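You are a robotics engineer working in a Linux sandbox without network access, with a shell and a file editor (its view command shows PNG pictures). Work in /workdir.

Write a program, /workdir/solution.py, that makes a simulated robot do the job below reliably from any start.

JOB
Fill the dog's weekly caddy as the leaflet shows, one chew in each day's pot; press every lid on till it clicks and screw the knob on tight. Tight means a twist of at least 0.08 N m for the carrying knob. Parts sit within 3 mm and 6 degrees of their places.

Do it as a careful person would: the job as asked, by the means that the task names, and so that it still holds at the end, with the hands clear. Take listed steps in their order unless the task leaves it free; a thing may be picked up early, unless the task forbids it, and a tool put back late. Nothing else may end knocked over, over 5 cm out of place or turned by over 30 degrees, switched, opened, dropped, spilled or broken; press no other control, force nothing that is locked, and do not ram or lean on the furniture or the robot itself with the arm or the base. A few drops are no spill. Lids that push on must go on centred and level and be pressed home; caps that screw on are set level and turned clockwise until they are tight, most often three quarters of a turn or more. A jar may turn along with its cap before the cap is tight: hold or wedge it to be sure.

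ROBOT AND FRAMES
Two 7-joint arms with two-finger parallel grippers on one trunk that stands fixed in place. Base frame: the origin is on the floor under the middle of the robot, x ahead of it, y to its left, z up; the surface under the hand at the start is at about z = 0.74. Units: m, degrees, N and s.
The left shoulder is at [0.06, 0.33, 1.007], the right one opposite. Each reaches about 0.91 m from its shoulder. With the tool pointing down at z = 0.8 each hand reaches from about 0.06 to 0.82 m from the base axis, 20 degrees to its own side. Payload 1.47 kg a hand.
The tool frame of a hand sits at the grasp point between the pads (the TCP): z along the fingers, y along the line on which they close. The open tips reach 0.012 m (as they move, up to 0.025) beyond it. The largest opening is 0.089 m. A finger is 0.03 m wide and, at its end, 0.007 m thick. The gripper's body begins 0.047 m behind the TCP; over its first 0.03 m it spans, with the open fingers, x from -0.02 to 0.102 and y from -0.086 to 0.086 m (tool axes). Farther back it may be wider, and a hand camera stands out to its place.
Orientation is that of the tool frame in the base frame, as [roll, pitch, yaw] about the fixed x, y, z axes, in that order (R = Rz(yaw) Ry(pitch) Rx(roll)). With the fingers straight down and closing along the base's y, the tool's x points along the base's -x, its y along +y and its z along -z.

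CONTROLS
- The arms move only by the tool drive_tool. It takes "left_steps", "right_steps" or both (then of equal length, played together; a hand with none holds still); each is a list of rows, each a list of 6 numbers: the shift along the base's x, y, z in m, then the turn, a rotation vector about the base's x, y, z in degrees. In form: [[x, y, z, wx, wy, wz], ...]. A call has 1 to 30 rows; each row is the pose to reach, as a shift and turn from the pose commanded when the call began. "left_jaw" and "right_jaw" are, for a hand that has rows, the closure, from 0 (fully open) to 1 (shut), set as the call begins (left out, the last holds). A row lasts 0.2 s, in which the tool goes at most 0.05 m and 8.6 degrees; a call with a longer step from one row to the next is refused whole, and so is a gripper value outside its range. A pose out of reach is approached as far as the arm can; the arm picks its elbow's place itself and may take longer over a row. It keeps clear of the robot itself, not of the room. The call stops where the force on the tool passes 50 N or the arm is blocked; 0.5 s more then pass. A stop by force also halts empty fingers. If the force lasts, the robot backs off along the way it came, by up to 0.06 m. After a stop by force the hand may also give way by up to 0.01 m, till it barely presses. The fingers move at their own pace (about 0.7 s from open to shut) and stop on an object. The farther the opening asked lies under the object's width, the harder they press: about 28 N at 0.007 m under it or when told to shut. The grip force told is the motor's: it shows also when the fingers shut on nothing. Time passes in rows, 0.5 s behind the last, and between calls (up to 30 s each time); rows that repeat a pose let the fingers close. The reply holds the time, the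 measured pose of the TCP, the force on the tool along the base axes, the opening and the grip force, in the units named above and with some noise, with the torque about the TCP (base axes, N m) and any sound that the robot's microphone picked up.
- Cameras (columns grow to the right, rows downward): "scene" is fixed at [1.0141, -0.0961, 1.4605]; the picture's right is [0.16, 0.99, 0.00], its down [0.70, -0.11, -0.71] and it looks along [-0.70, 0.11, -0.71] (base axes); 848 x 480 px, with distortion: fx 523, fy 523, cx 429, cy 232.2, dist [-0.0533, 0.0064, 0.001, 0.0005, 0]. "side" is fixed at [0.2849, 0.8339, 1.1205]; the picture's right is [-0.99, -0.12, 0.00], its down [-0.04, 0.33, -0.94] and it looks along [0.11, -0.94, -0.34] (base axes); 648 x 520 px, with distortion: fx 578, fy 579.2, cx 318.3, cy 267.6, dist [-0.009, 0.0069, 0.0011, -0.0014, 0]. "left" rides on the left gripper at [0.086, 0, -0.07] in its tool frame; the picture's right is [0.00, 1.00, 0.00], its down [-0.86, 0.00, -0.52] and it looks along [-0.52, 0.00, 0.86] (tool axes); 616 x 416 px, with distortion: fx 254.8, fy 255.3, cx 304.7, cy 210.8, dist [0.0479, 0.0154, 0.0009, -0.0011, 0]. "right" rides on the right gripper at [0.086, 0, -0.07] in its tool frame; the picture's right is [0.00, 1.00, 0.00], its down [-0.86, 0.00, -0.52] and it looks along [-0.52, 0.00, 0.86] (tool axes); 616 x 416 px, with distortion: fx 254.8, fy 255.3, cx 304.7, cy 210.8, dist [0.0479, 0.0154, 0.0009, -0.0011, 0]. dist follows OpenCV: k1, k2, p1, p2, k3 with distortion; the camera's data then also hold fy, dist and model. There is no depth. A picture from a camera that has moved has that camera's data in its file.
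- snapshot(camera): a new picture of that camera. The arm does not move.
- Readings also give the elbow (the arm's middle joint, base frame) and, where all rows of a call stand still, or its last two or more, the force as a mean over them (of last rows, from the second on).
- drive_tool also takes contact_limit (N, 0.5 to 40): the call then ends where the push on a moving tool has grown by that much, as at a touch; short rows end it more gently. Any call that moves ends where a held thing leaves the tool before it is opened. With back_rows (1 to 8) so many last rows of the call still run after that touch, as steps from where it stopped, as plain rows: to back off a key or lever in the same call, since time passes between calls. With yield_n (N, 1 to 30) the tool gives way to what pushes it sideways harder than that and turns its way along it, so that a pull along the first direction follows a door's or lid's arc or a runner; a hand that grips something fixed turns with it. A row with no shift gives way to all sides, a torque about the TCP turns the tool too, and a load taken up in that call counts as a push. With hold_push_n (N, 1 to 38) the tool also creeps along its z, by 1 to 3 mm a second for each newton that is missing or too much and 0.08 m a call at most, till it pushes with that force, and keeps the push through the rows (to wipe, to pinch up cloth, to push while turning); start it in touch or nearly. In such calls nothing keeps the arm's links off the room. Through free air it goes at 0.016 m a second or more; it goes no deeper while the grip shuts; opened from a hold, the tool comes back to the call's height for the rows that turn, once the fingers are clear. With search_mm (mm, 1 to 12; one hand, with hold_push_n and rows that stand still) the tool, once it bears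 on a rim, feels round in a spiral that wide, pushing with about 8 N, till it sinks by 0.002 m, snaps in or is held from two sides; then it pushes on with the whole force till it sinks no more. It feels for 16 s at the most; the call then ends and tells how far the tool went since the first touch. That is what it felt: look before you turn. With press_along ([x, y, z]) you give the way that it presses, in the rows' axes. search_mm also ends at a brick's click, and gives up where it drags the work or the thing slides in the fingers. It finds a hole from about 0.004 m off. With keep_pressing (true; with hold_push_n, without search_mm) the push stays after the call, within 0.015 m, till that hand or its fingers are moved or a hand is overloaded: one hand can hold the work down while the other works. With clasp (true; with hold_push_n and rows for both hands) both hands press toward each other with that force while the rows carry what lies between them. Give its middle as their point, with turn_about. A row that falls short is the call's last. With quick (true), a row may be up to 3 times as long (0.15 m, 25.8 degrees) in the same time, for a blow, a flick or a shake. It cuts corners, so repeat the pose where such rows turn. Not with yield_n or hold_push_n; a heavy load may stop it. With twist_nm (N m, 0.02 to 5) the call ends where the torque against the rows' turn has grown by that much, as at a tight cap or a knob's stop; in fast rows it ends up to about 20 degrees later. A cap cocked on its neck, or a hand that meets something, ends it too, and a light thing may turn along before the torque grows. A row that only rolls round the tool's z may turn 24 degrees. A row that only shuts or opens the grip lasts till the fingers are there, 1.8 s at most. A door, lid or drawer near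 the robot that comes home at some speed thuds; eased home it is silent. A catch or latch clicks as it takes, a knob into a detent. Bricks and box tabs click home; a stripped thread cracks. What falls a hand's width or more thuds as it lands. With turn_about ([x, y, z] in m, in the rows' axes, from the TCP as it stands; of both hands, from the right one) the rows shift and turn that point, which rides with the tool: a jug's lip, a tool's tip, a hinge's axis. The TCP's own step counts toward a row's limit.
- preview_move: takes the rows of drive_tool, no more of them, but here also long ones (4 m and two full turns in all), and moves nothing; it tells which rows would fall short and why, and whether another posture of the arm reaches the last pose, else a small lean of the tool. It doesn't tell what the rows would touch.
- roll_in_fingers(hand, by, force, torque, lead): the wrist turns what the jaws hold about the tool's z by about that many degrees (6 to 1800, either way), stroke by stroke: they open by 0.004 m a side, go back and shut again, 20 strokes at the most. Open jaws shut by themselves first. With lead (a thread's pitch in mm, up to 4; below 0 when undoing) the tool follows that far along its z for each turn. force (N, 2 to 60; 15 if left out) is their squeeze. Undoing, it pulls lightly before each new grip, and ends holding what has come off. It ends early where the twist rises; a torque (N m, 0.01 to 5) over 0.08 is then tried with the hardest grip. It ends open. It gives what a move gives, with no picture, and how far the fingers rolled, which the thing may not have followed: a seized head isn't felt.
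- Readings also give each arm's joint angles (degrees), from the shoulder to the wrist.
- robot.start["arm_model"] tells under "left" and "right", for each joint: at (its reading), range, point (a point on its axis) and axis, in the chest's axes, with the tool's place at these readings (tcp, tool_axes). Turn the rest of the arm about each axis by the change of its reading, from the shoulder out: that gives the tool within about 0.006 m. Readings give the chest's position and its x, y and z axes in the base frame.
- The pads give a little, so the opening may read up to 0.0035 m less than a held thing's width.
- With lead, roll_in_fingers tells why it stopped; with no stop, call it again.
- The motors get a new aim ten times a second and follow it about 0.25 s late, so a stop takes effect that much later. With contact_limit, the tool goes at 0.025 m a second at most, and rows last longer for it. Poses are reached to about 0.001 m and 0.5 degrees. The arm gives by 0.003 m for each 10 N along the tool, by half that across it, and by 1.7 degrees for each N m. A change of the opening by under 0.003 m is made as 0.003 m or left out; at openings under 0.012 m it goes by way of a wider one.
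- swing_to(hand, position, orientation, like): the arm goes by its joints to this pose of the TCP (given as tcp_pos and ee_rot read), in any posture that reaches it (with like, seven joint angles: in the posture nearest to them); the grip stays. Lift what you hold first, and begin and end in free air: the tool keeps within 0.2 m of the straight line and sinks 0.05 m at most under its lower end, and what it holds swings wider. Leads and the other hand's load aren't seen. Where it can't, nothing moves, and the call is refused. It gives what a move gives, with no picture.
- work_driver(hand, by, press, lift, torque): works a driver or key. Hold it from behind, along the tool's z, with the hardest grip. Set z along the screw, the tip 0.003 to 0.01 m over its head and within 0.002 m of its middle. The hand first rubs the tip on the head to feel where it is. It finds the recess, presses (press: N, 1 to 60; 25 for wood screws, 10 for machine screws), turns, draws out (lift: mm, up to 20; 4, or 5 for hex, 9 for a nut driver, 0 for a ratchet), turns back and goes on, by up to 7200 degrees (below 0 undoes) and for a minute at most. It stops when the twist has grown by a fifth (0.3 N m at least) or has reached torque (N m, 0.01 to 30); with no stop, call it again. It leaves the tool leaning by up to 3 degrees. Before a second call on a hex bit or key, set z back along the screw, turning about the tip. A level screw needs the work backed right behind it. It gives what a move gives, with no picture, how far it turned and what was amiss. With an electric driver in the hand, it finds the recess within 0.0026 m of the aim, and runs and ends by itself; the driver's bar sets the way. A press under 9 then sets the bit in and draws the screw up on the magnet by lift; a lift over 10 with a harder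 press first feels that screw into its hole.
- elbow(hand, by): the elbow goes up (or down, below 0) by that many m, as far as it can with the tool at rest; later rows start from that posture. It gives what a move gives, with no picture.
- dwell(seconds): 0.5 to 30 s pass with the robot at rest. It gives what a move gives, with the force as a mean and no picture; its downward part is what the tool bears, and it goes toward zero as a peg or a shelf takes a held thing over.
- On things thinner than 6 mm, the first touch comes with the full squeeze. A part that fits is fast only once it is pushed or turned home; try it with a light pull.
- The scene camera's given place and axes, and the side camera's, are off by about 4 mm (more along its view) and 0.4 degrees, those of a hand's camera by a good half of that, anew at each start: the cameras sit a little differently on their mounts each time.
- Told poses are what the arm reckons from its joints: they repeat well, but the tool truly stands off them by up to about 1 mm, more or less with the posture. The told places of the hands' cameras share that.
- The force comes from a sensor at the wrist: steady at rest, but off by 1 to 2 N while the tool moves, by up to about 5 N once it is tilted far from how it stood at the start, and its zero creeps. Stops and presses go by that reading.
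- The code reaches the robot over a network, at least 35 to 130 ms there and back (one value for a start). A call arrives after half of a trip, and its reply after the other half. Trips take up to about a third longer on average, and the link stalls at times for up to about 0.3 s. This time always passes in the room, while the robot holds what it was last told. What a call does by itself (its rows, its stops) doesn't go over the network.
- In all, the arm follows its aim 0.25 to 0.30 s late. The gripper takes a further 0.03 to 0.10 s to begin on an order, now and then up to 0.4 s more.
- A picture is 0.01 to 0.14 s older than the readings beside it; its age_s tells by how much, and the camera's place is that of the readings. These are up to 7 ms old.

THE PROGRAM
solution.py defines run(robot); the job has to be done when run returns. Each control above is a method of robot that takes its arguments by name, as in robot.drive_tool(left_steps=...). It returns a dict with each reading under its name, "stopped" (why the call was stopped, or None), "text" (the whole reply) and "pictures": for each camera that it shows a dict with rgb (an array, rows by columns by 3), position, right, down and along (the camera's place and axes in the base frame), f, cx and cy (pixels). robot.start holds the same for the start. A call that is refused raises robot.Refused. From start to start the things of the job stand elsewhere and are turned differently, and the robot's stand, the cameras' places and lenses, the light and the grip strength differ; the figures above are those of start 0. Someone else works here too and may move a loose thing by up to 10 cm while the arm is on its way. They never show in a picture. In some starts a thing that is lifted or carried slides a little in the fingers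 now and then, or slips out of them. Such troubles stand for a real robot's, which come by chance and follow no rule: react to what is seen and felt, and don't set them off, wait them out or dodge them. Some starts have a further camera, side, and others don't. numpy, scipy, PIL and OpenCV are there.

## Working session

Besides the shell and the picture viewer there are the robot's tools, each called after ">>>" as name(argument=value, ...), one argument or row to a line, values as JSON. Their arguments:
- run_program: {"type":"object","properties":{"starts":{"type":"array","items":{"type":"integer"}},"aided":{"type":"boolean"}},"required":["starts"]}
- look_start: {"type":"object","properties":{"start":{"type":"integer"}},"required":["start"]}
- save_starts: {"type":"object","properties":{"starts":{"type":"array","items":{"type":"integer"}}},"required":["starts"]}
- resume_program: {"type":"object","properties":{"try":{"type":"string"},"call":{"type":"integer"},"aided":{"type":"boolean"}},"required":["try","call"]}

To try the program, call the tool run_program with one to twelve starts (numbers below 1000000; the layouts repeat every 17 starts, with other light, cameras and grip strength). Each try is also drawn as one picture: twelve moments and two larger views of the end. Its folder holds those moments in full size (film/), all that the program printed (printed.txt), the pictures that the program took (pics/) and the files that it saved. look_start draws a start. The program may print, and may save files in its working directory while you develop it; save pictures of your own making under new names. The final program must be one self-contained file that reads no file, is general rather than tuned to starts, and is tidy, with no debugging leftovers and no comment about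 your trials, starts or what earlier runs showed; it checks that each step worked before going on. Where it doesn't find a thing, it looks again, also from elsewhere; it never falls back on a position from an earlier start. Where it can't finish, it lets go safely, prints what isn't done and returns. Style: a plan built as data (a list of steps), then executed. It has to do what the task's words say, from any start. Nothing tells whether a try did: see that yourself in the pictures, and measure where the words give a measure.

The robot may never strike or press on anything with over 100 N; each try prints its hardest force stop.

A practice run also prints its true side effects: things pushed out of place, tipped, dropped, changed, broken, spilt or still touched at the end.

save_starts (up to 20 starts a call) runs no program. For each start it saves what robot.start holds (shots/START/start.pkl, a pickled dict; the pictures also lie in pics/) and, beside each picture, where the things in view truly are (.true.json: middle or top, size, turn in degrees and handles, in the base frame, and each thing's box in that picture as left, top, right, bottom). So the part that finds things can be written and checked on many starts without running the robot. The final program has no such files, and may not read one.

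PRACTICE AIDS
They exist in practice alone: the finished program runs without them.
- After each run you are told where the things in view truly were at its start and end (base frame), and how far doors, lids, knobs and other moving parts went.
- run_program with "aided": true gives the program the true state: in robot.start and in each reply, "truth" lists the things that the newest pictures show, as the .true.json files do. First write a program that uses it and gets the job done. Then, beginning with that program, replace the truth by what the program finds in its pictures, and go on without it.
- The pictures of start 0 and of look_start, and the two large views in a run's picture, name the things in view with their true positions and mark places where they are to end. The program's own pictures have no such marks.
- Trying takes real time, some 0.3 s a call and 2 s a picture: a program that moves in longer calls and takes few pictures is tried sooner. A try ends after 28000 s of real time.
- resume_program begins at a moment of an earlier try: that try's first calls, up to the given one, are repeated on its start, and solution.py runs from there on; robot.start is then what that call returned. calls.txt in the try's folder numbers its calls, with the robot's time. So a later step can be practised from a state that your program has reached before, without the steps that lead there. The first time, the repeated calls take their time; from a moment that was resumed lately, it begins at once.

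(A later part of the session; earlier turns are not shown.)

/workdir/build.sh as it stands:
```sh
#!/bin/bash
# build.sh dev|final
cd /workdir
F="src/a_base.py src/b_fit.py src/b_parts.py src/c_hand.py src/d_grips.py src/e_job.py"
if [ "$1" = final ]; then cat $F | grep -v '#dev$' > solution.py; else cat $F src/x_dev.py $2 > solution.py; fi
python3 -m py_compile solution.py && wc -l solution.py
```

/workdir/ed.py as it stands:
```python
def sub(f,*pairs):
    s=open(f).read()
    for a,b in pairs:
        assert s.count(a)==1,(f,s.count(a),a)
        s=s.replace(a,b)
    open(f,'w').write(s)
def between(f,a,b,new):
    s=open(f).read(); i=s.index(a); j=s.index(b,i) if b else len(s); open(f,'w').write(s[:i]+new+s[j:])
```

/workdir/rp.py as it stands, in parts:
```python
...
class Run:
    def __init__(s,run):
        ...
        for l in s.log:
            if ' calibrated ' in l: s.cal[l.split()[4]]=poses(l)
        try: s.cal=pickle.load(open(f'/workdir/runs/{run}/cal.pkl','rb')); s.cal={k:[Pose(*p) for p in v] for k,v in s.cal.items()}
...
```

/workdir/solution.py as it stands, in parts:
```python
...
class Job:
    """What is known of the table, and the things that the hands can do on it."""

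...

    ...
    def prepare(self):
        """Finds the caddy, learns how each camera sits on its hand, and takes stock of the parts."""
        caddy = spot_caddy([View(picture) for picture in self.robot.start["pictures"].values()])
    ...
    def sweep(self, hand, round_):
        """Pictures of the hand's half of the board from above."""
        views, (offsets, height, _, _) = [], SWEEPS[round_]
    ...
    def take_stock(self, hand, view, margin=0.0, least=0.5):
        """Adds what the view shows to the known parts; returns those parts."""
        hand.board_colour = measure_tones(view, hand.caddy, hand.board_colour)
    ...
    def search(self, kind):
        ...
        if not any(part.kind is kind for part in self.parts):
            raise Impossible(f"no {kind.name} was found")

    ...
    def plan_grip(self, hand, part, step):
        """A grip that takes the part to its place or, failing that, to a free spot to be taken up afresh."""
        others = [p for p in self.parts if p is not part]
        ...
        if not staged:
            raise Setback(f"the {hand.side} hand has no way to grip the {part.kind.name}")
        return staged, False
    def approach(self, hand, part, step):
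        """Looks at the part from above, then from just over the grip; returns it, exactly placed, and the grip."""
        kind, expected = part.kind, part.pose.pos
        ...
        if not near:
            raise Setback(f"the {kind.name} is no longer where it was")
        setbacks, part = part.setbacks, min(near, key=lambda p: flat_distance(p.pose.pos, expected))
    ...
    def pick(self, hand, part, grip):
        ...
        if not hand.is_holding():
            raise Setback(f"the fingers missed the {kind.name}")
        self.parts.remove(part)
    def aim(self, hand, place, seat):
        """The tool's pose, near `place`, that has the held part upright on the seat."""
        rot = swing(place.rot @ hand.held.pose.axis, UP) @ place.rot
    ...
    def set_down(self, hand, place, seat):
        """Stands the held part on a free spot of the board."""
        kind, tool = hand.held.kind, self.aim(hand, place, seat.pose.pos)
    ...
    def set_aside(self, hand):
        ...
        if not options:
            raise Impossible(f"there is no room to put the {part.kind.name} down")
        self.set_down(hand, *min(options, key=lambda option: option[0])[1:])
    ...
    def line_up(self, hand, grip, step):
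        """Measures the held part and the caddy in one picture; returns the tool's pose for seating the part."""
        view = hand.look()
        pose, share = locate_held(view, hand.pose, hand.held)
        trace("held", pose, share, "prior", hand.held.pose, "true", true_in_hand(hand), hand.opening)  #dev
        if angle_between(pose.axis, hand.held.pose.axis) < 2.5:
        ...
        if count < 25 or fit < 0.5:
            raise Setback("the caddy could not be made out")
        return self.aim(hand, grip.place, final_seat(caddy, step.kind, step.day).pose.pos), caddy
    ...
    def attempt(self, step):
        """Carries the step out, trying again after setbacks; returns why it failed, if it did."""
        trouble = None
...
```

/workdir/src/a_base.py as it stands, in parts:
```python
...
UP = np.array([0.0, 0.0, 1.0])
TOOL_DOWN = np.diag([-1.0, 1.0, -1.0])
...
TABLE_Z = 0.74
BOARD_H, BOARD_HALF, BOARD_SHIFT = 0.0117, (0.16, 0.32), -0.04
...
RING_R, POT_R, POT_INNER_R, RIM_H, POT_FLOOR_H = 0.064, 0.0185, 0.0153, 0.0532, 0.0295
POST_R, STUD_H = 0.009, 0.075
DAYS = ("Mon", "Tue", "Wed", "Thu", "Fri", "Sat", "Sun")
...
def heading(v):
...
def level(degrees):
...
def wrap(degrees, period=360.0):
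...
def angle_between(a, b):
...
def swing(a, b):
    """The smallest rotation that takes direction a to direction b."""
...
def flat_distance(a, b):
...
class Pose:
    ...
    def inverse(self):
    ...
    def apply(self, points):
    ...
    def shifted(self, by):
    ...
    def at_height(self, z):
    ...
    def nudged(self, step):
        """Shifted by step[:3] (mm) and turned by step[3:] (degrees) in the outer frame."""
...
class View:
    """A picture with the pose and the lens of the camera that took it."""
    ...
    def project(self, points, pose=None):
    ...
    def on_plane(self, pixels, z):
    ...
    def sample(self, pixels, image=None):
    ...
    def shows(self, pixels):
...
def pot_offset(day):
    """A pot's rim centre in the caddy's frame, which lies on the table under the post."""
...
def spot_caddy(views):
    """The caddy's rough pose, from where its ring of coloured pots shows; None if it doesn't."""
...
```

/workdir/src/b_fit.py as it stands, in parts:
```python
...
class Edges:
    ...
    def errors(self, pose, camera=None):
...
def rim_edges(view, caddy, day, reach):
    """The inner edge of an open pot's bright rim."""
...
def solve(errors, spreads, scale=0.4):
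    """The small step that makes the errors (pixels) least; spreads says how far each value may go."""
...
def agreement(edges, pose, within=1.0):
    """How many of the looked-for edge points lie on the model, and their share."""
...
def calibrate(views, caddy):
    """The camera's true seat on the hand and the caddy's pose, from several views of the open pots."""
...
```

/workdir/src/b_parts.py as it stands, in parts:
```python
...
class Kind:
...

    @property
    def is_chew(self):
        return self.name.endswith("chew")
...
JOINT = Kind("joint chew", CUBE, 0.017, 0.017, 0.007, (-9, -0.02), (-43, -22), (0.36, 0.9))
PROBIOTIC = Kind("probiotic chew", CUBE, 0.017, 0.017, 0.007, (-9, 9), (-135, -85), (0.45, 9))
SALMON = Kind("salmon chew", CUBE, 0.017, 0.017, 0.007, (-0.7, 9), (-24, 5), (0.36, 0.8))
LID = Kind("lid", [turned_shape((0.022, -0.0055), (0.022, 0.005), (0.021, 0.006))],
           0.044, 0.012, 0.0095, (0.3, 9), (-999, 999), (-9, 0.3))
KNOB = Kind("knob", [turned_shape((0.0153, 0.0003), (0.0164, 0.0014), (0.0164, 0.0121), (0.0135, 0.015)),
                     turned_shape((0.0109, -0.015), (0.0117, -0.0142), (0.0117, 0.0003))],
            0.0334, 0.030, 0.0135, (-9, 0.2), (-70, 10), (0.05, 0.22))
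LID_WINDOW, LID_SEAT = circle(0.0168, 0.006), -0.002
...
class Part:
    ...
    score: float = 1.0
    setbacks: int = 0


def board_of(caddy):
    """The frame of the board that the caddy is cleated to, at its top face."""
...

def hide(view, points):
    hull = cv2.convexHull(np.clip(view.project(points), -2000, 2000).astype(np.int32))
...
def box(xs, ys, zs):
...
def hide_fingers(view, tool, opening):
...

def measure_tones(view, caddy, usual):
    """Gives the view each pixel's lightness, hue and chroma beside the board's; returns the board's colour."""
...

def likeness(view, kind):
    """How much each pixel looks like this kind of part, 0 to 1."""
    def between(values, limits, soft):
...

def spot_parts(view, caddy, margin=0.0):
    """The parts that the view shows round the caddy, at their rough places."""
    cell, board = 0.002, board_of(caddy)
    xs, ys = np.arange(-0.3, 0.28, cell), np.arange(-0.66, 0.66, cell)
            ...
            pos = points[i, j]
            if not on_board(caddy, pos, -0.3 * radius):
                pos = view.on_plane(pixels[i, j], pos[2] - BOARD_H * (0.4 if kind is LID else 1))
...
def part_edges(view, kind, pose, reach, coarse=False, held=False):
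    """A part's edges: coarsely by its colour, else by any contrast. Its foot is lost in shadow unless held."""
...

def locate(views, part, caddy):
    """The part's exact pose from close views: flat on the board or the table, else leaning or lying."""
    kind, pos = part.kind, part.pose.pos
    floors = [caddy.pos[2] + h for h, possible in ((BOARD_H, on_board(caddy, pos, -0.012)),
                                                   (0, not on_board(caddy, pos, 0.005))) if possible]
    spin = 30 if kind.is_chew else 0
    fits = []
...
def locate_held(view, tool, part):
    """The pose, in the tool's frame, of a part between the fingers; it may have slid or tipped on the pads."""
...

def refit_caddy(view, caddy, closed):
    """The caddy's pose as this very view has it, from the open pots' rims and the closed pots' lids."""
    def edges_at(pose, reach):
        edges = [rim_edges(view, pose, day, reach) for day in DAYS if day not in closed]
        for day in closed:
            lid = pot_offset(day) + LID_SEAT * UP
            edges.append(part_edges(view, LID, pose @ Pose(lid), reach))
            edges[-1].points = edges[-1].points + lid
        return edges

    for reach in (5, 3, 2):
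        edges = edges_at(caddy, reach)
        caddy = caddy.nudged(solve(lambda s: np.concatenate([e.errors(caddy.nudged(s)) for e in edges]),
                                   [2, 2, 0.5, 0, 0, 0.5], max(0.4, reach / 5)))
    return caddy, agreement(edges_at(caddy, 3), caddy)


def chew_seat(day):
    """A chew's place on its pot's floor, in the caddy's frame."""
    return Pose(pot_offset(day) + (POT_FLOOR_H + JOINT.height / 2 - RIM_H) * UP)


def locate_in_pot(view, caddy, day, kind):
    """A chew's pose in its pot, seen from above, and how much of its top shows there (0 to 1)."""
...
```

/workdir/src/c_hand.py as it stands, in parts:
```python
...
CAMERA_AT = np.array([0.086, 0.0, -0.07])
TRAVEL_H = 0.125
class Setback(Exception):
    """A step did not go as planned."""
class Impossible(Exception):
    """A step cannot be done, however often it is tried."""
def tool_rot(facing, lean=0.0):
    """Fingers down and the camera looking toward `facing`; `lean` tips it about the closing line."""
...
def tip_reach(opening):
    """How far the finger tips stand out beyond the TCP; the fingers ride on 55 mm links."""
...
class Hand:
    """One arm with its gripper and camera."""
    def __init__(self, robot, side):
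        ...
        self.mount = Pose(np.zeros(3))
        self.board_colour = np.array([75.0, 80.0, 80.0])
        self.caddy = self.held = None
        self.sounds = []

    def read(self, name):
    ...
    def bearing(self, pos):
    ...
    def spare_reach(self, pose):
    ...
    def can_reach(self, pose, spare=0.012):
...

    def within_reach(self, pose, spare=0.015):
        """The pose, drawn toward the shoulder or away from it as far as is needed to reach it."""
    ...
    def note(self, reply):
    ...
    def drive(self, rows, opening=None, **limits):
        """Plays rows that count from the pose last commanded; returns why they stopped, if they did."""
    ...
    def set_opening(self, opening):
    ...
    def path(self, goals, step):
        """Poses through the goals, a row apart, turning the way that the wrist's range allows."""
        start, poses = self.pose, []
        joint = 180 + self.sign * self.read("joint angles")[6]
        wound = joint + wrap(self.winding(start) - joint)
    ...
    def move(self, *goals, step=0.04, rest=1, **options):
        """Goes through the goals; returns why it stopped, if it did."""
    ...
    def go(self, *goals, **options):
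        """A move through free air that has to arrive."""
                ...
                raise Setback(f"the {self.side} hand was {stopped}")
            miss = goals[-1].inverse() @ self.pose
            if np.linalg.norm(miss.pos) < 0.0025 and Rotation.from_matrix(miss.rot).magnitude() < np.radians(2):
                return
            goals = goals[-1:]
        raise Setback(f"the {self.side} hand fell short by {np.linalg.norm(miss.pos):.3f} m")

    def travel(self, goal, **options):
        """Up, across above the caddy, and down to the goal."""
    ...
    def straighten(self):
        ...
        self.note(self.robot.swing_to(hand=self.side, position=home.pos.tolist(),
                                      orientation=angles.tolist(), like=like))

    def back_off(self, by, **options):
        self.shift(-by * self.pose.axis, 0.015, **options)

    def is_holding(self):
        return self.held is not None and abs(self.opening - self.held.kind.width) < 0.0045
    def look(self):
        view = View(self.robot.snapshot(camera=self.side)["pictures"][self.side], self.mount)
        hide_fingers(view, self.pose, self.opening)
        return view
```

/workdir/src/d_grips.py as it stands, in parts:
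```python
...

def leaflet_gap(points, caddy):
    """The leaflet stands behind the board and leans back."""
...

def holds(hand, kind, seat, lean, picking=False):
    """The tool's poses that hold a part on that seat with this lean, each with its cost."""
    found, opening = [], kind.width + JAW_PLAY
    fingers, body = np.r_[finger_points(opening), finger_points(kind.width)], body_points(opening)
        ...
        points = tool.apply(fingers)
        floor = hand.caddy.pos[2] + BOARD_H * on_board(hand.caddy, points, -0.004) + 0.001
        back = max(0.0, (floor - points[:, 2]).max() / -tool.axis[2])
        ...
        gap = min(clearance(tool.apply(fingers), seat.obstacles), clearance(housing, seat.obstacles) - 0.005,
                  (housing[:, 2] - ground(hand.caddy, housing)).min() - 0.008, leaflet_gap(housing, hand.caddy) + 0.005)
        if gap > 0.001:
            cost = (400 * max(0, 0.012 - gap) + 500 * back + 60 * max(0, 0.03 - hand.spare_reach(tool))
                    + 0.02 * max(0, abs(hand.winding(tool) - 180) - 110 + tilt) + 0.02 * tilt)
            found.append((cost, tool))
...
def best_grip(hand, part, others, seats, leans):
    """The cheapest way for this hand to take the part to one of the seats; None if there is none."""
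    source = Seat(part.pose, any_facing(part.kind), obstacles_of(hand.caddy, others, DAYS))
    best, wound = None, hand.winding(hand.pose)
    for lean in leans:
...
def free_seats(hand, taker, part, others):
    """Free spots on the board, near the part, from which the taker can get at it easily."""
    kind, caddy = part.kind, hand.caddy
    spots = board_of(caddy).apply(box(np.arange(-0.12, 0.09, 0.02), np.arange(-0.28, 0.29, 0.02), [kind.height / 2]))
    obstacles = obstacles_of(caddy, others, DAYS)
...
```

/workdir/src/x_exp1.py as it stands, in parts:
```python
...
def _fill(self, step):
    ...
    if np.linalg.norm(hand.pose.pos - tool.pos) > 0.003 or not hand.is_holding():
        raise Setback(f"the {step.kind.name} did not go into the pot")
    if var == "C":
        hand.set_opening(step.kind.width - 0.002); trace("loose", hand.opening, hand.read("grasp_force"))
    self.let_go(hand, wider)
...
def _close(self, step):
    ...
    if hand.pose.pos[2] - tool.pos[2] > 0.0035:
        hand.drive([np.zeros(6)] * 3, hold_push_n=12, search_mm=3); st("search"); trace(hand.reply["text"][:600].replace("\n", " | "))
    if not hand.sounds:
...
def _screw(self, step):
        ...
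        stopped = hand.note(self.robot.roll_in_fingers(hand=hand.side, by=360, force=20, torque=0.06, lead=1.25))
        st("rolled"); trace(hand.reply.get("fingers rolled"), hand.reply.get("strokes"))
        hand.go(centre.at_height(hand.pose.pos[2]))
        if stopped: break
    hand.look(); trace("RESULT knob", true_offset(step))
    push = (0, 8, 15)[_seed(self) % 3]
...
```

```bash
cd /workdir && cp -r src src_v1 && python3 - <<'E'
from ed import *
f='src/b_parts.py'
between(f,'def board_of(caddy):','def hide(view, points):','''class Bench:
    """The caddy and the board that it is cleated to, as one hand reckons them."""

    def __init__(self, caddy):
        self.caddy = caddy
        self.board = caddy @ Pose(np.array([BOARD_SHIFT, 0, BOARD_H]))
        self.board_colour = np.array([75.0, 80.0, 80.0])

    def on_board(self, points, margin=0.0):
        return (abs(self.board.local(points)[..., :2]) < np.array(BOARD_HALF) - margin).all(-1)

    def ground(self, points, margin=0.0):
        return TABLE_Z + BOARD_H * self.on_board(points, margin)

    def leaflet_gap(self, points):
        """The leaflet stands behind the board and leans back."""
        local = self.board.local(points)
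        return (BOARD_HALF[0] + 0.015 + local[:, 2] * np.tan(np.radians(26)) - local[:, 0]).min()


''')
between(f,'def measure_tones','def likeness','''def measure_tones(view, bench):
    """Gives the view each pixel's lightness, redness and blueness beside the board's."""
    spots = bench.board.apply(box(np.linspace(-0.15, 0.15, 31), np.linspace(-0.31, 0.31, 63), [0]))
    pixels = view.project(spots[flat_distance(spots, bench.caddy.pos) > 0.11])
    pixels = pixels[view.shows(pixels)]
    if len(pixels):
        colours = view.sample(pixels[None])[0]
        greyish = (abs(np.log((colours[:, 0] + 4) / (colours[:, 2] + 4))) < 0.35) & (colours[:, 1] > 30)
        if greyish.sum() > 40:
            bench.board_colour = np.median(colours[greyish], 0)
    ratio = np.log((cv2.GaussianBlur(view.rgb, (0, 0), 0.7) + 4) / (bench.board_colour + 4)).astype(np.float32)
    view.tones = ratio[..., 1], ratio[..., 0] - ratio[..., 1], ratio[..., 2] - ratio[..., 1]
    view.maps = {}
    rows, columns = view.hidden.shape
    coarse = np.stack(np.meshgrid(np.arange(1.5, columns, 4), np.arange(1.5, rows, 4)), -1)
    off_board = ~bench.on_board(view.on_plane(coarse, bench.board.pos[2]), -0.006)
    view.off_board = cv2.resize(off_board.astype(np.float32), (columns, rows))


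''')
sub(f,('def spot_parts(view, caddy, margin=0.0):','def spot_parts(view, bench, margin=0.0):'),
('cell, board = 0.002, board_of(caddy)','cell, board, caddy = 0.002, bench.board, bench.caddy'),
('if not on_board(caddy, pos, -0.3 * radius):','if not bench.on_board(pos, -0.3 * radius):'),
('def locate(views, part, caddy):','def locate(views, part, bench):'),
('''    floors = [caddy.pos[2] + h for h, possible in ((BOARD_H, on_board(caddy, pos, -0.012)),
                                                   (0, not on_board(caddy, pos, 0.005))) if possible]
''','''    floors = {bench.ground(pos, margin) for margin in (-0.012, 0.005)}
'''))
between(f,'def refit_caddy','def chew_seat','''def refit_caddy(view, caddy, closed):
    """The caddy's pose as this very view has it, from the open pots' rims and the closed pots' lids."""
    def edges_at(pose, reach):
        edges = [rim_edges(view, pose, day, reach) for day in DAYS if day not in closed]
        for day in closed:
            lid = pot_offset(day) + LID_SEAT * UP
            edges.append(part_edges(view, LID, pose @ Pose(lid), reach))
            edges[-1].points = edges[-1].points + lid
        return edges

    for reaches, spreads in (((5, 3, 2), [2, 2, 0.5, 0, 0, 0.5]), ((14, 9, 5, 3, 2), [8, 8, 0.5, 0, 0, 5])):
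        pose = caddy
        for reach in reaches:
            edges = edges_at(pose, reach)
            pose = pose.nudged(solve(lambda s: np.concatenate([e.errors(pose.nudged(s)) for e in edges]),
                                     spreads, max(0.4, reach / 5)))
        count, share = agreement(edges_at(pose, 3), pose)
        if count >= 25 and share > 0.6:
            return pose
    return None


''')
f='src/d_grips.py'
between(f,'def leaflet_gap','def holds','')
sub(f,('floor = hand.caddy.pos[2] + BOARD_H * on_board(hand.caddy, points, -0.004) + 0.001','floor = bench.ground(points, -0.004) + 0.001'),
('found, opening = [], kind.width + JAW_PLAY','found, opening, bench = [], kind.width + JAW_PLAY, hand.bench'),
('(housing[:, 2] - ground(hand.caddy, housing)).min() - 0.008, leaflet_gap(housing, hand.caddy) + 0.005)','(housing[:, 2] - bench.ground(housing)).min() - 0.008, bench.leaflet_gap(housing) + 0.005)'),
('''60 * max(0, 0.03 - hand.spare_reach(tool))
''','''hand.strain(tool)
'''),
('obstacles_of(hand.caddy, others, DAYS))\n    best','obstacles_of(hand.bench.caddy, others, DAYS))\n    best'),
('kind, caddy = part.kind, hand.caddy\n    spots = board_of(caddy).apply(','kind, caddy = part.kind, hand.bench.caddy\n    spots = hand.bench.board.apply('))
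open(f,'a').write('''

def ease_of_seating(hand, kind, day):
    """The cost of this hand's best hold at a part's final seat."""
    seat = final_seat(hand.bench.caddy, kind, day)
    return min((cost + 0.15 * abs(lean) for lean in SMALL_LEANS for cost, _ in holds(hand, kind, seat, lean)),
               default=np.inf)


def fingertip(point, facing, lean, opening):
    """The tool's pose that has the middle of the finger ends, or their lower edge if it leans, on the point."""
    rot = tool_rot(facing, lean)
    return Pose(point - rot @ [-FINGER_HALF * np.sign(lean), 0, tip_reach(opening)], rot)


def best_touch(hand, point, leans, opening, spin=0.0):
    """The handiest way to lay the finger ends on the point and turn by `spin` there: facing and lean."""
    options, wound = [], hand.winding(hand.pose)
    for (rank, lean), winding in product(enumerate(leans), range(75, 300, 15)):
        facing = hand.bearing(point) + winding
        tools = [fingertip(point, facing + by, lean, opening) for by in (0, spin)]
        if (all(hand.can_reach(tool) for tool in tools + [tools[0].at_height(TABLE_Z + TRAVEL_H)])
                and min(hand.bench.leaflet_gap(tool.apply(body_points(opening))) for tool in tools) > 0):
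            cost = (rank + sum(map(hand.strain, tools)) + 0.003 * abs(winding - wound)
                    + 0.02 * max(0, abs(winding + spin / 2 - 180) + abs(spin) / 2 - 110 + abs(lean)))
            options.append((cost, facing, lean))
    if not options:
        raise Setback(f"the {hand.side} hand cannot reach the spot")
    return min(options)[1:]
''')
f='src/c_hand.py'
sub(f,('''        self.board_colour = np.array([75.0, 80.0, 80.0])
        self.caddy = self.held = None
        self.sounds = []
''','''        self.bench = self.held = None
        self.sounds, self.bad_poses = [], []
        self.cramped = False
'''),
('''    def within_reach(''','''    def strain(self, pose):
        """A cost for poses near the end of the arm's reach, and for those like one that went wrong."""
        alike = sum(pose.is_near(bad, 0.06, 14) for bad in self.bad_poses)
        return 60 * max(0, 0.03 - self.spare_reach(pose)) + 1.5 * alike

    def within_reach('''),
('''            miss = goals[-1].inverse() @ self.pose
            if np.linalg.norm(miss.pos) < 0.0025 and Rotation.from_matrix(miss.rot).magnitude() < np.radians(2):
                return
            goals = goals[-1:]
        raise Setback(f"the {self.side} hand fell short by {np.linalg.norm(miss.pos):.3f} m")
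''','''            if self.pose.is_near(goals[-1], 0.0025, 2):
                return
            goals = goals[-1:]
        if not self.pose.is_near(goals[-1], 0.004, 3):
            self.bad_poses.append(goals[-1])
            self.cramped = True
            raise Setback(f"the {self.side} hand fell short of its goal")
'''),
('''                                      orientation=angles.tolist(), like=like))
''','''                                      orientation=angles.tolist(), like=like))
        self.cramped = False
'''),
('''        hide_fingers(view, self.pose, self.opening)
''','''        hide_fingers(view, self.pose, self.opening)
        measure_tones(view, self.bench)
'''),
('''    def is_holding(self):''','''    def touch(self, goal, beyond=0.004):
        """Feels down to the goal and a little beyond; returns how far above it something was met."""
        self.move(goal.shifted(-beyond * UP), step=0.003, contact_limit=5)
        return self.pose.pos[2] - goal.pos[2]

    def is_holding(self):'''))
sub('src/a_base.py',('''    @property
    def axis(self):''','''    def is_near(self, other, distance, degrees):
        return bool(np.linalg.norm(self.pos - other.pos) < distance
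                    and np.trace(self.rot.T @ other.rot) > 1 + 2 * np.cos(np.radians(degrees)))

    @property
    def axis(self):'''))
E
cat > src/e_job.py <<'E'


# ---------------------------------------------------------------- the job

SQUEEZE = 0.007
HOVER = 0.05
ATTEMPTS = 8
PRESS_OPENING, PRESS_FORCES = 0.030, (20, 29, 38)
KNOB_PITCH, KNOB_TOP_H, KNOB_TWIST = 1.25, 0.094, 0.15
SWEEPS = (((0.02, 0.24), 0.27, 0.0, 0.5),  # where across the board, how high, margin round it, least score
          ((0.12, 0.36), 0.22, 0.05, 0.42),
          ((0.0, 0.2, 0.42), 0.33, 0.12, 0.35))
STILL = [np.zeros(6)]


class Job:
    """What is known of the table, and the things that the hands can do on it."""

    def __init__(self, robot):
        self.robot = robot
        self.hands = [Hand(robot, side) for side in ("left", "right")]
        self.hand = self.hands[0]
        self.parts, self.closed = [], []
        self.tries = 0
        self.let_fall = False

    def use(self, hand):
        for other in self.hands:
            if other is not hand:
                other.park()
        self.hand = hand

    # -------- looking

    def picture(self, camera):
        return View(self.robot.snapshot(camera=camera)["pictures"][camera])

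    def find_caddy(self):
        """The caddy's rough pose from the fixed camera or, failing that, from the hands' cameras too."""
        views = [self.picture("scene")]
        for hand in self.hands:
            caddy = spot_caddy(views)
            if caddy is not None:
                return caddy
            self.use(hand)
            hand.travel(hand.camera_over(np.array([0.52, 0.05 * hand.sign, TABLE_Z]), 0.35, hand.sign * 90, 0))
            views.append(self.picture(hand.side))
        caddy = spot_caddy(views)
        if caddy is None:
            raise Setback("the caddy was not found")
        return caddy

    def survey(self, _):
        """Finds the caddy, learns how each camera sits on its hand, and takes stock of the parts."""
        caddy = None if self.tries else spot_caddy([View(p) for p in self.robot.start["pictures"].values()])
        for hand in self.hands:
            hand.straighten()
        caddy, self.parts = caddy or self.find_caddy(), []
        for hand in self.hands:
            self.use(hand)
            hand.bench = Bench(caddy)
            centre, views = caddy.pos + RIM_H * UP, []
            for winding, height, aside in ((230, 0.17, 0.05), (150, 0.15, -0.05), (70, 0.16, 0.04)):
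                facing = hand.inward(centre, winding)
                hand.travel(hand.camera_over(centre + aside * level(facing + 90), height, facing, 0.25), step=0.048)
                views.append(hand.look())
            sweep = self.sweep(0)
            hand.mount, exact, share = calibrate(views + sweep[:1], caddy)
            trace("calibrated", hand.side, exact, hand.mount, share)  #dev
            if share < 0.6:
                raise Setback("the caddy's pots could not be made out")
            hand.bench = Bench(exact)
            for view in sweep:
                view.pose = view.told @ hand.mount
                measure_tones(view, hand.bench)
                self.take_stock(view)
        trace("stock", [(p.kind.name[:5], p.pose.pos[:2]) for p in self.parts])  #dev

    def sweep(self, round_):
        """Pictures of the hand's half of the board from above."""
        hand, views = self.hand, []
        offsets, height = SWEEPS[round_][:2]
        for offset in offsets:
            spot = hand.bench.board.apply([0, hand.sign * offset, 0])
            hand.travel(hand.camera_over(spot, height, hand.sign * 90, 0), step=0.048)
            views.append(hand.look())
        return views

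    def take_stock(self, view, margin=0.0, least=0.5):
        """Adds what the view shows to the known parts; returns those parts."""
        seen = []
        for part in sorted(spot_parts(view, self.hand.bench, margin), key=lambda p: -p.score):
            if part.score > least and all(flat_distance(part.pose.pos, p.pose.pos) > 0.016 for p in seen):
                seen.append(part)
        for part in seen:
            known = [p for p in self.parts if flat_distance(part.pose.pos, p.pose.pos) < 0.016]
            if any(p.kind is not part.kind and p.score > part.score for p in known):
                continue
            for old in known:
                part.setbacks, part.taker = max(part.setbacks, old.setbacks), old.taker
            self.parts = [p for p in self.parts if p not in known] + [part]
        return [part for part in seen if part in self.parts]

    def search(self, kind):
        """The known parts of this kind; if there is none, looks again, more widely each time."""
        for round_, hand in [*product(range(len(SWEEPS)), self.hands), (None, None)]:
            found = [part for part in self.parts if part.kind is kind]
            if found:
                return found
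            if hand is None:
                raise Impossible(f"no {kind.name} was found")
            self.use(hand)
            for view in self.sweep(round_):
                self.take_stock(view, *SWEEPS[round_][2:])

    def track_caddy(self, view):
        """The caddy's pose as this view has it; it has some play in its cleats."""
        known = self.hand.bench.caddy
        caddy = refit_caddy(view, known, self.closed)
        trace("refit", caddy)  #dev
        if caddy is None:
            rough = spot_caddy([view, self.picture("scene")])
            caddy = rough and refit_caddy(view, rough, self.closed)
        if caddy is None:
            raise Setback("the caddy could not be made out")
        change = caddy.at_height(TABLE_Z) @ known.inverse()
        for hand in self.hands:
            hand.bench.caddy = change @ hand.bench.caddy
        if not caddy.is_near(known, 0.015, 12):
            raise Setback("the caddy has moved")
        return caddy

    def look_in_pot(self, step):
        """The pose of the chew in the step's pot (None if it is empty), and the pose that it should have."""
        hand = self.hand
        floor = hand.bench.caddy.apply(chew_seat(step.day).pos)
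        poses = [hand.camera_over(floor, 0.16, hand.bearing(floor) + winding, 0.03) for winding in range(60, 301, 15)]
        hand.travel(min(poses, opening_cost := None) if False else min(poses, key=lambda pose: (
            flat_distance(pose.apply(CAMERA_AT), floor) + 0.0001 * abs(hand.winding(pose) - hand.winding(hand.pose))
            + max(0, 0.01 - hand.bench.leaflet_gap(pose.apply(body_points(0.03)))) + 0.01 * hand.strain(pose))),
            opening=0.0)
        view = hand.look()
        caddy = self.track_caddy(view)
        pose, share = locate_in_pot(view, caddy, step.day, step.kind)
        seat = caddy @ chew_seat(step.day)
        trace("INPOT", step.day, pose.pos - seat.pos, wrap(heading(pose.rot[:, 0]) - heading(seat.rot[:, 0]), 90), share, "true", true_offset(step))  #dev
        return (pose if share > 0.6 else None), seat

    # -------- taking and carrying

    def choose(self, step):
        """The hand and the part that suit the step best, and the hand that can best seat that part."""
        def cost(hand, part):
            pos = part.pose.pos
            short = 0.03 - hand.spare_reach(Pose(pos + 0.05 * UP, TOOL_DOWN))
            return (min(ease[hand], 6) + min(9, 80 * max(0, short)) + 8 * max(0, -hand.sign * pos[1])
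                    + flat_distance(pos, hand.bench.caddy.pos) + part.setbacks + 0.3 * (hand is not self.hand)
                    - 10 * (part.taker is hand and part.setbacks < 2))

        parts = self.search(step.kind)
        ease = {hand: ease_of_seating(hand, step.kind, step.day) for hand in self.hands}
        return (*min(product(self.hands, parts), key=lambda pair: cost(*pair)), min(self.hands, key=ease.get))

    def plan_grip(self, part, step, taker):
        """A grip that takes the part to its place or, failing that, to a free spot to be taken up afresh."""
        hand, others = self.hand, [p for p in self.parts if p is not part]
        direct = best_grip(hand, part, others, [final_seat(hand.bench.caddy, step.kind, step.day)], SMALL_LEANS)
        if direct and (direct.cost < 5 or part.taker is hand):
            return direct, True
        staged = best_grip(hand, part, others, free_seats(hand, taker, part, others), SMALL_LEANS + LARGE_LEANS)
        if direct and (not staged or direct.cost < staged.cost + 4):
            return direct, True
        if not staged:
            raise Setback(f"the {hand.side} hand has no way to grip the {part.kind.name}")
        return staged, False

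    def find_again(self, part):
        """Looks at a part from above; returns it, as it lies now, and the view."""
        hand, kind, expected = self.hand, part.kind, part.pose.pos
        hand.travel(hand.camera_over(expected, 0.18, hand.inward(expected, 75), 0.1), step=0.048,
                    opening=kind.width + JAW_PLAY)
        view = hand.look()
        self.parts.remove(part)
        margin = max(0.0, abs(hand.bench.board.local(expected)[0]) - BOARD_HALF[0] - 0.025)
        near = [p for p in self.take_stock(view, margin, 0.45)
                if p.kind is kind and flat_distance(p.pose.pos, expected) < 0.03]
        if not near:
            raise Setback(f"the {kind.name} is no longer where it was")
        found = min(near, key=lambda p: flat_distance(p.pose.pos, expected))
        found.setbacks, found.taker = part.setbacks + 1, part.taker
        found.pose, share = locate([view], found, hand.bench)
        trace("above", kind.name, found.pose, share, compare(found))  #dev
        return found, view

    def approach(self, part, step, taker):
        """Looks at the part from above, then from just over the grip; returns it, exactly placed, and the grip."""
        hand = self.hand
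        part, above = self.find_again(part)
        grip, direct = self.plan_grip(part, step, taker)
        for _ in range(3):
            hover = grip.pick.shifted(-HOVER * grip.pick.axis)
            hand.travel(hover)
            close = hand.look()
            pose, share = locate([above, close], part, hand.bench)
            trace("hover", part.kind.name, pose, share, compare(Part(part.kind, pose)))  #dev
            if share < 0.5:
                self.parts.remove(part)
                self.take_stock(close)
                raise Setback(f"the {part.kind.name} has moved")
            part.pose = pose
            grip, direct = self.plan_grip(part, step, taker)
            if hover.is_near(grip.pick.shifted(-HOVER * grip.pick.axis), 0.012, 35):
                break
        else:
            hand.travel(grip.pick.shifted(-HOVER * grip.pick.axis))
        trace("grip", hand.side, direct, grip.cost, grip.pick, grip.place, hand.winding(grip.pick), hand.winding(grip.place))  #dev
        return part, grip, direct

    def close_on(self, part):
        """Shuts the fingers on the part and works out how it then sits between them."""
        hand, kind = self.hand, part.kind
        hand.set_opening(kind.width - SQUEEZE)
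        lying = hand.pose.inverse() @ part.pose
        across = max((lying.rot[:, i] * sign for i in (0, 1) for sign in (1, -1)), key=lambda side: side[1])
        square = swing(across, np.array([0, 1, 0])) if kind.is_chew else swing(lying.axis, lying.axis * [1, 0, 1])
        hand.held = Part(kind, Pose(lying.pos * [1, 0, 1], square @ lying.rot))
        trace("closed", hand.opening, hand.read("grasp_force"), hand.read("force"), hand.held.pose)  #dev
        if not hand.is_holding():
            hand.set_opening(kind.width + JAW_PLAY)
            hand.held = None
            raise Setback(f"the fingers missed the {kind.name}")

    def pick(self, part, grip):
        hand = self.hand
        hand.go(*(grip.pick.shifted(-back * grip.pick.axis) for back in (HOVER - 0.01, 0.025)), step=0.02)
        hand.move(grip.pick, step=0.005, contact_limit=5)
        if not hand.pose.is_near(grip.pick, 0.0025, 3):
            hand.bad_poses.append(grip.pick)
            raise Setback(f"the fingers met something before they were round the {part.kind.name}")
        self.close_on(part)
        self.parts.remove(part)
        hand.go(grip.pick.shifted(-0.015 * grip.pick.axis), step=0.008, rest=0)

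    def aim(self, place, seat):
        """The tool's pose, near `place`, that has the held part upright on the seat."""
        held = self.hand.held.pose
        rot = swing(place.rot @ held.axis, UP) @ place.rot
        return Pose(seat - rot @ held.pos, rot)

    def let_go(self, wider=JAW_PLAY, back=0.03):
        hand = self.hand
        hand.set_opening(hand.held.kind.width + wider)
        hand.held = None
        hand.back_off(back)

    def set_down(self, place, seat, taker=None):
        """Stands the held part on a free spot of the board."""
        hand, tool = self.hand, self.aim(place, seat.pose.pos)
        hand.travel(tool.shifted(0.02 * UP))
        hand.touch(tool, 0.005)
        self.parts.append(Part(hand.held.kind, Pose((hand.pose @ hand.held.pose).pos), taker=taker))
        self.let_go()

    def set_aside(self):
        """Finds a free spot for the held part and stands it there."""
        hand = self.hand
        part = Part(hand.held.kind, hand.pose @ hand.held.pose)
        lean = np.degrees(np.arctan2(hand.held.pose.axis[0], -hand.held.pose.axis[2]))
        options = [(cost + 0.003 * abs(hand.winding(place) - hand.winding(hand.pose)), place, seat)
                   for seat in free_seats(hand, hand, part, self.parts)
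                   for cost, place in holds(hand, part.kind, seat, lean)]
        if not options:
            raise Setback(f"there is no room to put the {part.kind.name} down")
        self.set_down(*min(options, key=lambda option: option[0])[1:])

    def bring(self, step):
        """Fetches a part, by way of a free spot if need be; returns the tool's rough pose for seating it."""
        for _ in range(3):
            hand, part, taker = self.choose(step)
            self.use(hand)
            part, grip, direct = self.approach(part, step, taker)
            self.pick(part, grip)
            if direct:
                return grip.place
            self.set_down(grip.place, grip.seat, taker)
        raise Setback(f"no grip was found that brings the {step.kind.name} to its place")

    def line_up(self, place, step):
        """Measures the held part and the caddy in one picture; returns the tool's pose for seating the part."""
        hand = self.hand
        hand.travel(place.at_height(max(TABLE_Z + TRAVEL_H, place.pos[2] + 0.025)))
        if not hand.is_holding():
            raise Setback(f"the {step.kind.name} has slipped out")
        view, expected = hand.look(), hand.held.pose
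        pose, share = locate_held(view, hand.pose, hand.held)
        trace("held", pose, share, "prior", expected, "true", true_in_hand(hand), hand.opening)  #dev
        if self.tries < 3 and (share < 0.3 or not pose.is_near(expected, 0.004 if step.kind.is_chew else 0.0025, 10)):
            raise Setback(f"the {step.kind.name} has slid in the fingers")
        hand.held.pose = Pose(pose.pos, expected.rot) if angle_between(pose.axis, expected.axis) < 2.5 else pose
        for piece in step.kind.pieces:
            hide(view, (hand.pose @ pose).apply(1.1 * piece))
        return self.aim(place, final_seat(self.track_caddy(view), step.kind, step.day).pose.pos)

    def seat(self, tool, within):
        """Lowers the held part onto its seat, and feels for the way in if it bears on a rim."""
        hand = self.hand
        hand.go(tool.shifted(0.014 * UP), step=0.02)
        above = hand.touch(tool, 0.007)
        trace("touch", hand.pose.pos - tool.pos, hand.read("force"), hand.sounds)  #dev
        if above > within and hand.is_holding():
            hand.drive(3 * STILL, hold_push_n=9, search_mm=4)
            hand.drive(3 * STILL, hold_push_n=1)
            above = hand.pose.pos[2] - tool.pos[2]
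            trace("search", hand.pose.pos - tool.pos, hand.pose, hand.read("force"), hand.sounds)  #dev
        if above > within + 0.002 or not hand.is_holding():
            raise Setback(f"the {hand.held.kind.name} did not go onto its seat")

    def lay_fingers_on(self, point, leans, opening, spin=0.0):
        """Lowers the finger ends onto the point; returns how far above it they met something."""
        hand = self.hand
        tool = fingertip(point, *best_touch(hand, point, leans, opening, spin), opening)
        hand.travel(tool.shifted(0.012 * UP), opening=opening)
        above = hand.touch(tool)
        trace("laid", tool, hand.pose.pos - tool.pos, hand.read("force"), hand.read("joint angles"))  #dev
        return above

    # -------- chews

    def fill(self, step):
        """Lets a chew down into its pot as far as the rim lets the fingers go, and sees that it is there."""
        if self.let_fall and self.look_in_pot(step)[0]:
            return
        self.let_fall = False
        tool = self.line_up(self.bring(step), step)
        hand = self.hand
        tool = tool.shifted((TABLE_Z + RIM_H + 0.001 - tool.apply(finger_points(step.kind.width))[:, 2].min()) * UP)
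        hand.go(tool.shifted(0.02 * UP), step=0.02)
        if hand.touch(tool, 0.0) > 0.004 or not hand.is_holding():
            raise Setback(f"the {step.kind.name} did not go into the pot")
        self.let_fall = True
        self.let_go(0.006, 0.02)
        self.last_look = self.look_in_pot(step)
        if not self.last_look[0]:
            self.let_fall = False
            raise Setback(f"the {step.kind.name} is not in the pot")

    def square_up(self, step):
        """Slides and turns the chew, under a finger's corner, till it sits square in the middle of its pot."""
        for round_ in range(5):
            (pose, seat), self.last_look = self.last_look or self.look_in_pot(step), None
            if not pose:
                raise Setback(f"the {step.kind.name} cannot be seen in its pot")
            shift, spin = seat.pos - pose.pos, wrap(heading(seat.rot[:, 0]) - heading(pose.rot[:, 0]), 90)
            if np.linalg.norm(shift) < (0.0015, 0.002)[round_ > 1] and abs(spin) < (2.5, 3.5)[round_ > 1]:
                return
            self.nudge(pose.pos + step.kind.height / 2 * UP, shift, spin)
        raise Setback(f"the {step.kind.name} does not stay square in its pot")

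    def nudge(self, top, shift, spin):
        hand = self.hand
        if self.lay_fingers_on(top + shift / 2, (42, 35), 0.0, spin) < 0.003:
            turns = int(abs(spin) // 6) + 1
            stages = [(0, 0, 1), (0, 0, 1), (0.5, 0, 1), (1, 0, 1), *((1, (i + 1) / turns, 1) for i in range(turns)),
                      (1, 1, 1), (1, 1, 1), (1, 1, 0), (1, 1, -2), (1, 1, -6)]
            hand.drive([np.r_[moved * shift - 0.002 * pressed * UP, 0, 0, turned * spin]
                        for moved, turned, pressed in stages], turn_about=(top - hand.pose.pos).tolist())

    # -------- lids

    def close(self, step):
        """Sets a lid on its pot and presses it till it clicks; a lid that doesn't is taken up and set again."""
        place = self.bring(step)
        hand = self.hand
        for _ in range(3):
            tool = self.line_up(place, step)
            lid = Part(LID, Pose((tool @ hand.held.pose).pos))
            hand.sounds.clear()
            self.seat(tool, 0.003)
            self.let_go(0.008, 0.018)
            if "snap" in hand.sounds or self.press_home(lid) or self.stays_on(lid, place):
                self.closed.append(step.day)
                trace("RESULT", step.day, hand.sounds)  #dev
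                return
        raise Setback("the lid does not click on")

    def press_home(self, lid):
        """Presses on a level lid, harder each time; returns whether it clicked."""
        hand = self.hand
        if self.lay_fingers_on(lid.pose.pos + LID.height / 2 * UP, (0, 8, -8, 16, -16), PRESS_OPENING) < 0.003:
            for force in PRESS_FORCES:
                if "snap" not in hand.sounds:
                    hand.drive(5 * STILL, hold_push_n=force, press_along=[0, 0, -1], yield_n=2)
                    trace("press", force, hand.pose, hand.read("force"), hand.opening, hand.sounds, hand.reply["stopped"])  #dev
            if "snap" not in hand.sounds:
                hand.drive(3 * STILL, hold_push_n=3, press_along=[0, 0, -1])
                hand.shift(-0.024 * UP, 0.002, contact_limit=40)
                trace("press hard", hand.pose, hand.read("force"), hand.opening, hand.sounds, hand.reply["stopped"])  #dev
        hand.move(hand.pose.shifted(0.006 * UP), hand.pose.shifted(0.03 * UP), step=0.012, rest=0)
        return "snap" in hand.sounds

    def stays_on(self, lid, place):
        """Tries the lid with a light pull; if it comes off, it stays in the fingers."""
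        hand = self.hand
        tool = place.shifted((lid.pose.pos - place.apply([0, 0, tip_reach(LID.width)])) * [1, 1, 0])
        hand.travel(tool.shifted(0.02 * UP), opening=LID.width + JAW_PLAY)
        hand.touch(tool, 0.0)
        self.close_on(lid)
        before = hand.read("force")[2]
        for _ in range(4):
            hand.shift(0.0012 * UP, rest=2)
            trace("pull", hand.pose, hand.read("force"), before)  #dev
            if before - hand.read("force")[2] > 3:
                self.let_go()
                return True
        return False

    # -------- the knob

    def start_knob(self, step):
        """Stands the knob on the stud."""
        tool = self.line_up(self.bring(step), step)
        self.seat(tool, 0.002)
        self.hand.set_opening(KNOB.width + JAW_PLAY)
        self.hand.held = None

    def over_stud(self, top, winding):
        """The tool's pose for turning the knob when its top is at this height."""
        stud = self.hand.bench.caddy.pos
        return Pose(np.r_[stud[:2], top - KNOB.bite + 0.002 + tip_reach(KNOB.width)],
                    tool_rot(self.hand.bearing(stud) + winding))

    def run_down(self):
        """Rolls the knob down its thread till the twist rises."""
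        hand, top = self.hand, TABLE_Z + STUD_H + KNOB.height - 0.0035
        for _ in range(9):
            hand.go(self.over_stud(top, 180), opening=KNOB.width + JAW_PLAY)
            stopped = hand.note(self.robot.roll_in_fingers(hand=hand.side, by=360, force=20, torque=0.06,
                                                           lead=KNOB_PITCH))
            trace("rolled", hand.pose, hand.reply.get("fingers rolled"), stopped, hand.read("torque"), hand.opening)  #dev
            if stopped:
                return
            top = max(top - KNOB_PITCH / 1000, TABLE_Z + KNOB_TOP_H)

    def tighten(self):
        """Turns the knob in small steps till the wrist bears the twist; bears down if the caddy turns along."""
        hand = self.hand
        hand.go(self.over_stud(TABLE_Z + KNOB_TOP_H, 220), opening=KNOB.width + JAW_PLAY)
        hand.drive(3 * STILL)
        idle = hand.read("torque")[2]
        hand.set_opening(KNOB.width - SQUEEZE)
        if abs(hand.opening - KNOB.width) > 0.004:
            raise Setback("the knob is not on the stud")
        for count in range(28):
            hand.drive([[0, 0, 0, 0, 0, -2]] * 3, **({"hold_push_n": 12} if count >= 14 else {}))
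            twist = hand.read("torque")[2] - idle
            trace("twist", count, twist, hand.pose, hand.read("force"))  #dev
            if twist >= KNOB_TWIST:
                break
        hand.set_opening(KNOB.width + JAW_PLAY)
        hand.back_off(0.025)
        return twist

    def screw(self, step):
        """Screws the knob on, and feels that it has gone all the way down."""
        if not self.knob_started:
            self.start_knob(step)
            self.knob_started = True
        self.run_down()
        twist = self.tighten()
        above = self.lay_fingers_on(self.hand.bench.caddy.pos + KNOB_TOP_H * UP, (0,), 0.015)
        self.hand.back_off(0.03)
        trace("RESULT knob", twist, above)  #dev
        if twist < KNOB_TWIST or abs(above) > 0.0025:
            raise Setback(f"the knob is not tight: twist {twist:.2f} N m, {1000 * above:.0f} mm short of its seat")

    # -------- carrying out the plan

    def recover(self):
        """Brings the working hand, empty, into free air."""
        hand = self.hand
        if hand.is_holding():
            hand.back_off(0.02)
            self.set_aside()
        elif hand.held:
            self.parts.append(Part(hand.held.kind, hand.pose @ hand.held.pose, 0.0))
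            self.let_fall, hand.held = True, None
        if hand.pose.pos[2] < TABLE_Z + TRAVEL_H - 0.01:
            hand.back_off(0.04)
        if hand.cramped:
            hand.move(hand.pose.shifted(0.08 * UP))
            hand.straighten()

    def attempt(self, step):
        """Carries the step out, trying again after setbacks; returns why it failed, if it did."""
        trouble, self.let_fall = None, False
        for self.tries in range(ATTEMPTS):
            try:
                if trouble or self.hand.held:
                    self.recover()
                return step.action(self, step)
            except (Setback, self.robot.Refused, ValueError) as setback:
                trouble = setback
                trace("SETBACK", step, repr(setback))  #dev
                if isinstance(setback, ValueError): import traceback; trace(traceback.format_exc())  #dev
            except Impossible as reason:
                return reason
        return trouble

    def stand_clear(self, _):
        self.recover()
        for hand in self.hands:
            hand.park()


@dataclass(eq=False)
class Step:
    """One thing to do, with the earlier steps that have to have worked."""
    title: str
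    action: object
    kind: Kind = None
    day: str = None
    needs: tuple = ()

    def __str__(self):  #dev
        return self.title  #dev


LEAFLET = {JOINT: ("Mon", "Thu", "Sat"), PROBIOTIC: ("Tue", "Fri"), SALMON: ("Wed", "Sun")}


def build_plan():
    survey = Step("find the caddy and the parts", Job.survey)
    plan, filled = [survey], {}
    for kind, days in LEAFLET.items():
        for day in days:
            filled[day] = Step(f"put a {kind.name} in the {day} pot", Job.fill, kind, day, (survey,))
            plan += [filled[day], Step(f"square up the {day} chew", Job.square_up, kind, day, (filled[day],))]
    lids = [Step(f"press a lid on the {day} pot", Job.close, LID, day, (filled[day],)) for day in DAYS]
    return [*plan, *lids, Step("screw the knob on tight", Job.screw, KNOB, needs=(survey,)),
            Step("take the hands clear", Job.stand_clear)]


def run(robot):
    robot = watched(robot)  #dev
    job, done = Job(robot), []
    for step in build_plan():
        trace("STEP", step)  #dev
        trouble = job.attempt(step) if all(need in done for need in step.needs) else "an earlier step failed"
        if trouble:
            print(f"Not done: {step.title} ({trouble})")
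        else:
            done.append(step)
E
python3 - <<'E'
import sys; sys.path.insert(0,'/workdir')
from ed import *
f='/workdir/src/e_job.py'
between(f,"        poses = [hand.camera_over(floor, 0.16","        view = hand.look()\n        caddy = self.track_caddy(view)\n        pose, share = locate_in_pot","        hand.travel(best_view(hand, floor, 0.16), opening=0.0)\n")
sub(f,("        self.tries = 0\n        self.let_fall = False\n","        self.tries, self.last_look = 0, None\n        self.let_fall = self.knob_started = False\n"))
open('/workdir/src/d_grips.py','a').write('''

def best_view(hand, point, height):
    """The handiest pose that has the camera straight above the point."""
    def cost(pose):
        return (100 * flat_distance(pose.apply(CAMERA_AT), point) + hand.strain(pose)
                + 100 * max(0, 0.01 - hand.bench.leaflet_gap(pose.apply(body_points(0.03))))
                + 0.01 * abs(hand.winding(pose) - hand.winding(hand.pose)))

    return min((hand.camera_over(point, height, hand.bearing(point) + winding, 0.03)
                for winding in range(60, 301, 15)), key=cost)
''')
sub('/workdir/src/b_parts.py',("    setbacks: int = 0\n","    setbacks: int = 0\n    taker: object = None\n"))
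E
./build.sh dev; cat t5.py | head -50
```

```text
1565 solution.py
from lib import *
import json
st=pickle.load(open('shots/0/start.pkl','rb'))
class R: start=st
hands=[Hand(R,s) for s in ('left','right')]
zs=set()
for s in range(17):
    cc,th=truth(s); caddy=Pose(np.r_[cc,TABLE_Z])
    for h in hands: h.caddy=caddy
    parts=[]
    for t in th:
        k=[k for k in KINDS if k.name in t['name']][0]; c=np.array(t['centre']); rot=turn(UP,t['yaw'])
        if k is LID and t['tilt']>5:
            l=board_of(caddy).local(c); way=np.array([np.sign(l[0]),0,0]) if abs(l[0])-0.16>abs(l[1])-0.32 else np.array([0,np.sign(l[1]),0])
            rot=turn(np.cross(UP,way),t['tilt'])
        if k is KNOB and t['tilt']>5: rot=turn(level(40),73)
        parts.append(Part(k,Pose(c,rot)))
    out=[]; t0=time.time(); mx=max(board_of(caddy).local(p.pose.pos)[0] for p in parts)
    for k,d in [(JOINT,'Mon'),(JOINT,'Thu'),(JOINT,'Sat'),(PROBIOTIC,'Tue'),(PROBIOTIC,'Fri'),(SALMON,'Wed'),(SALMON,'Sun')]+[(LID,d) for d in DAYS]+[(KNOB,None)]:
        opts=[]
        for p in parts:
            if p.kind is not k: continue
            oth=[q for q in parts if q is not p]
            for h in hands:
                g=best_grip(h,p,oth,[final_seat(caddy,k,d)],SMALL_LEANS)
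                if g: opts.append((g.cost+8*max(0,-h.sign*p.pose.pos[1]),h,p,g,''))
                elif True:
                    tk=hands[0] if h is hands[1] and k is not KNOB else hands[1] if k is not KNOB else h
                    g=best_grip(h,p,oth,free_seats(h,tk,p,oth),SMALL_LEANS+LARGE_LEANS)
                    if g: opts.append((g.cost+5+8*max(0,-h.sign*p.pose.pos[1]),h,p,g,'R'))
        if not opts: out.append('NONE '+k.name); continue
        c,h,p,g,r=min(opts,key=lambda o:o[0]); parts.remove(p)
        out.append(f"{h.side[0]}{r}{g.cost:.1f}"+(f"/{angle_between(g.place.axis,-UP):.0f}" if angle_between(g.place.axis,-UP)>1 else ''))
    print(s,round(mx,3),' '.join(out),round(time.time()-t0,1))
for s in range(34):
    zs|={t['centre'][2] for t in json.load(open(f'shots/{s}/pics/000_scene.true.json'))['things'] if 'knob' in t['name']}
print(zs)
```

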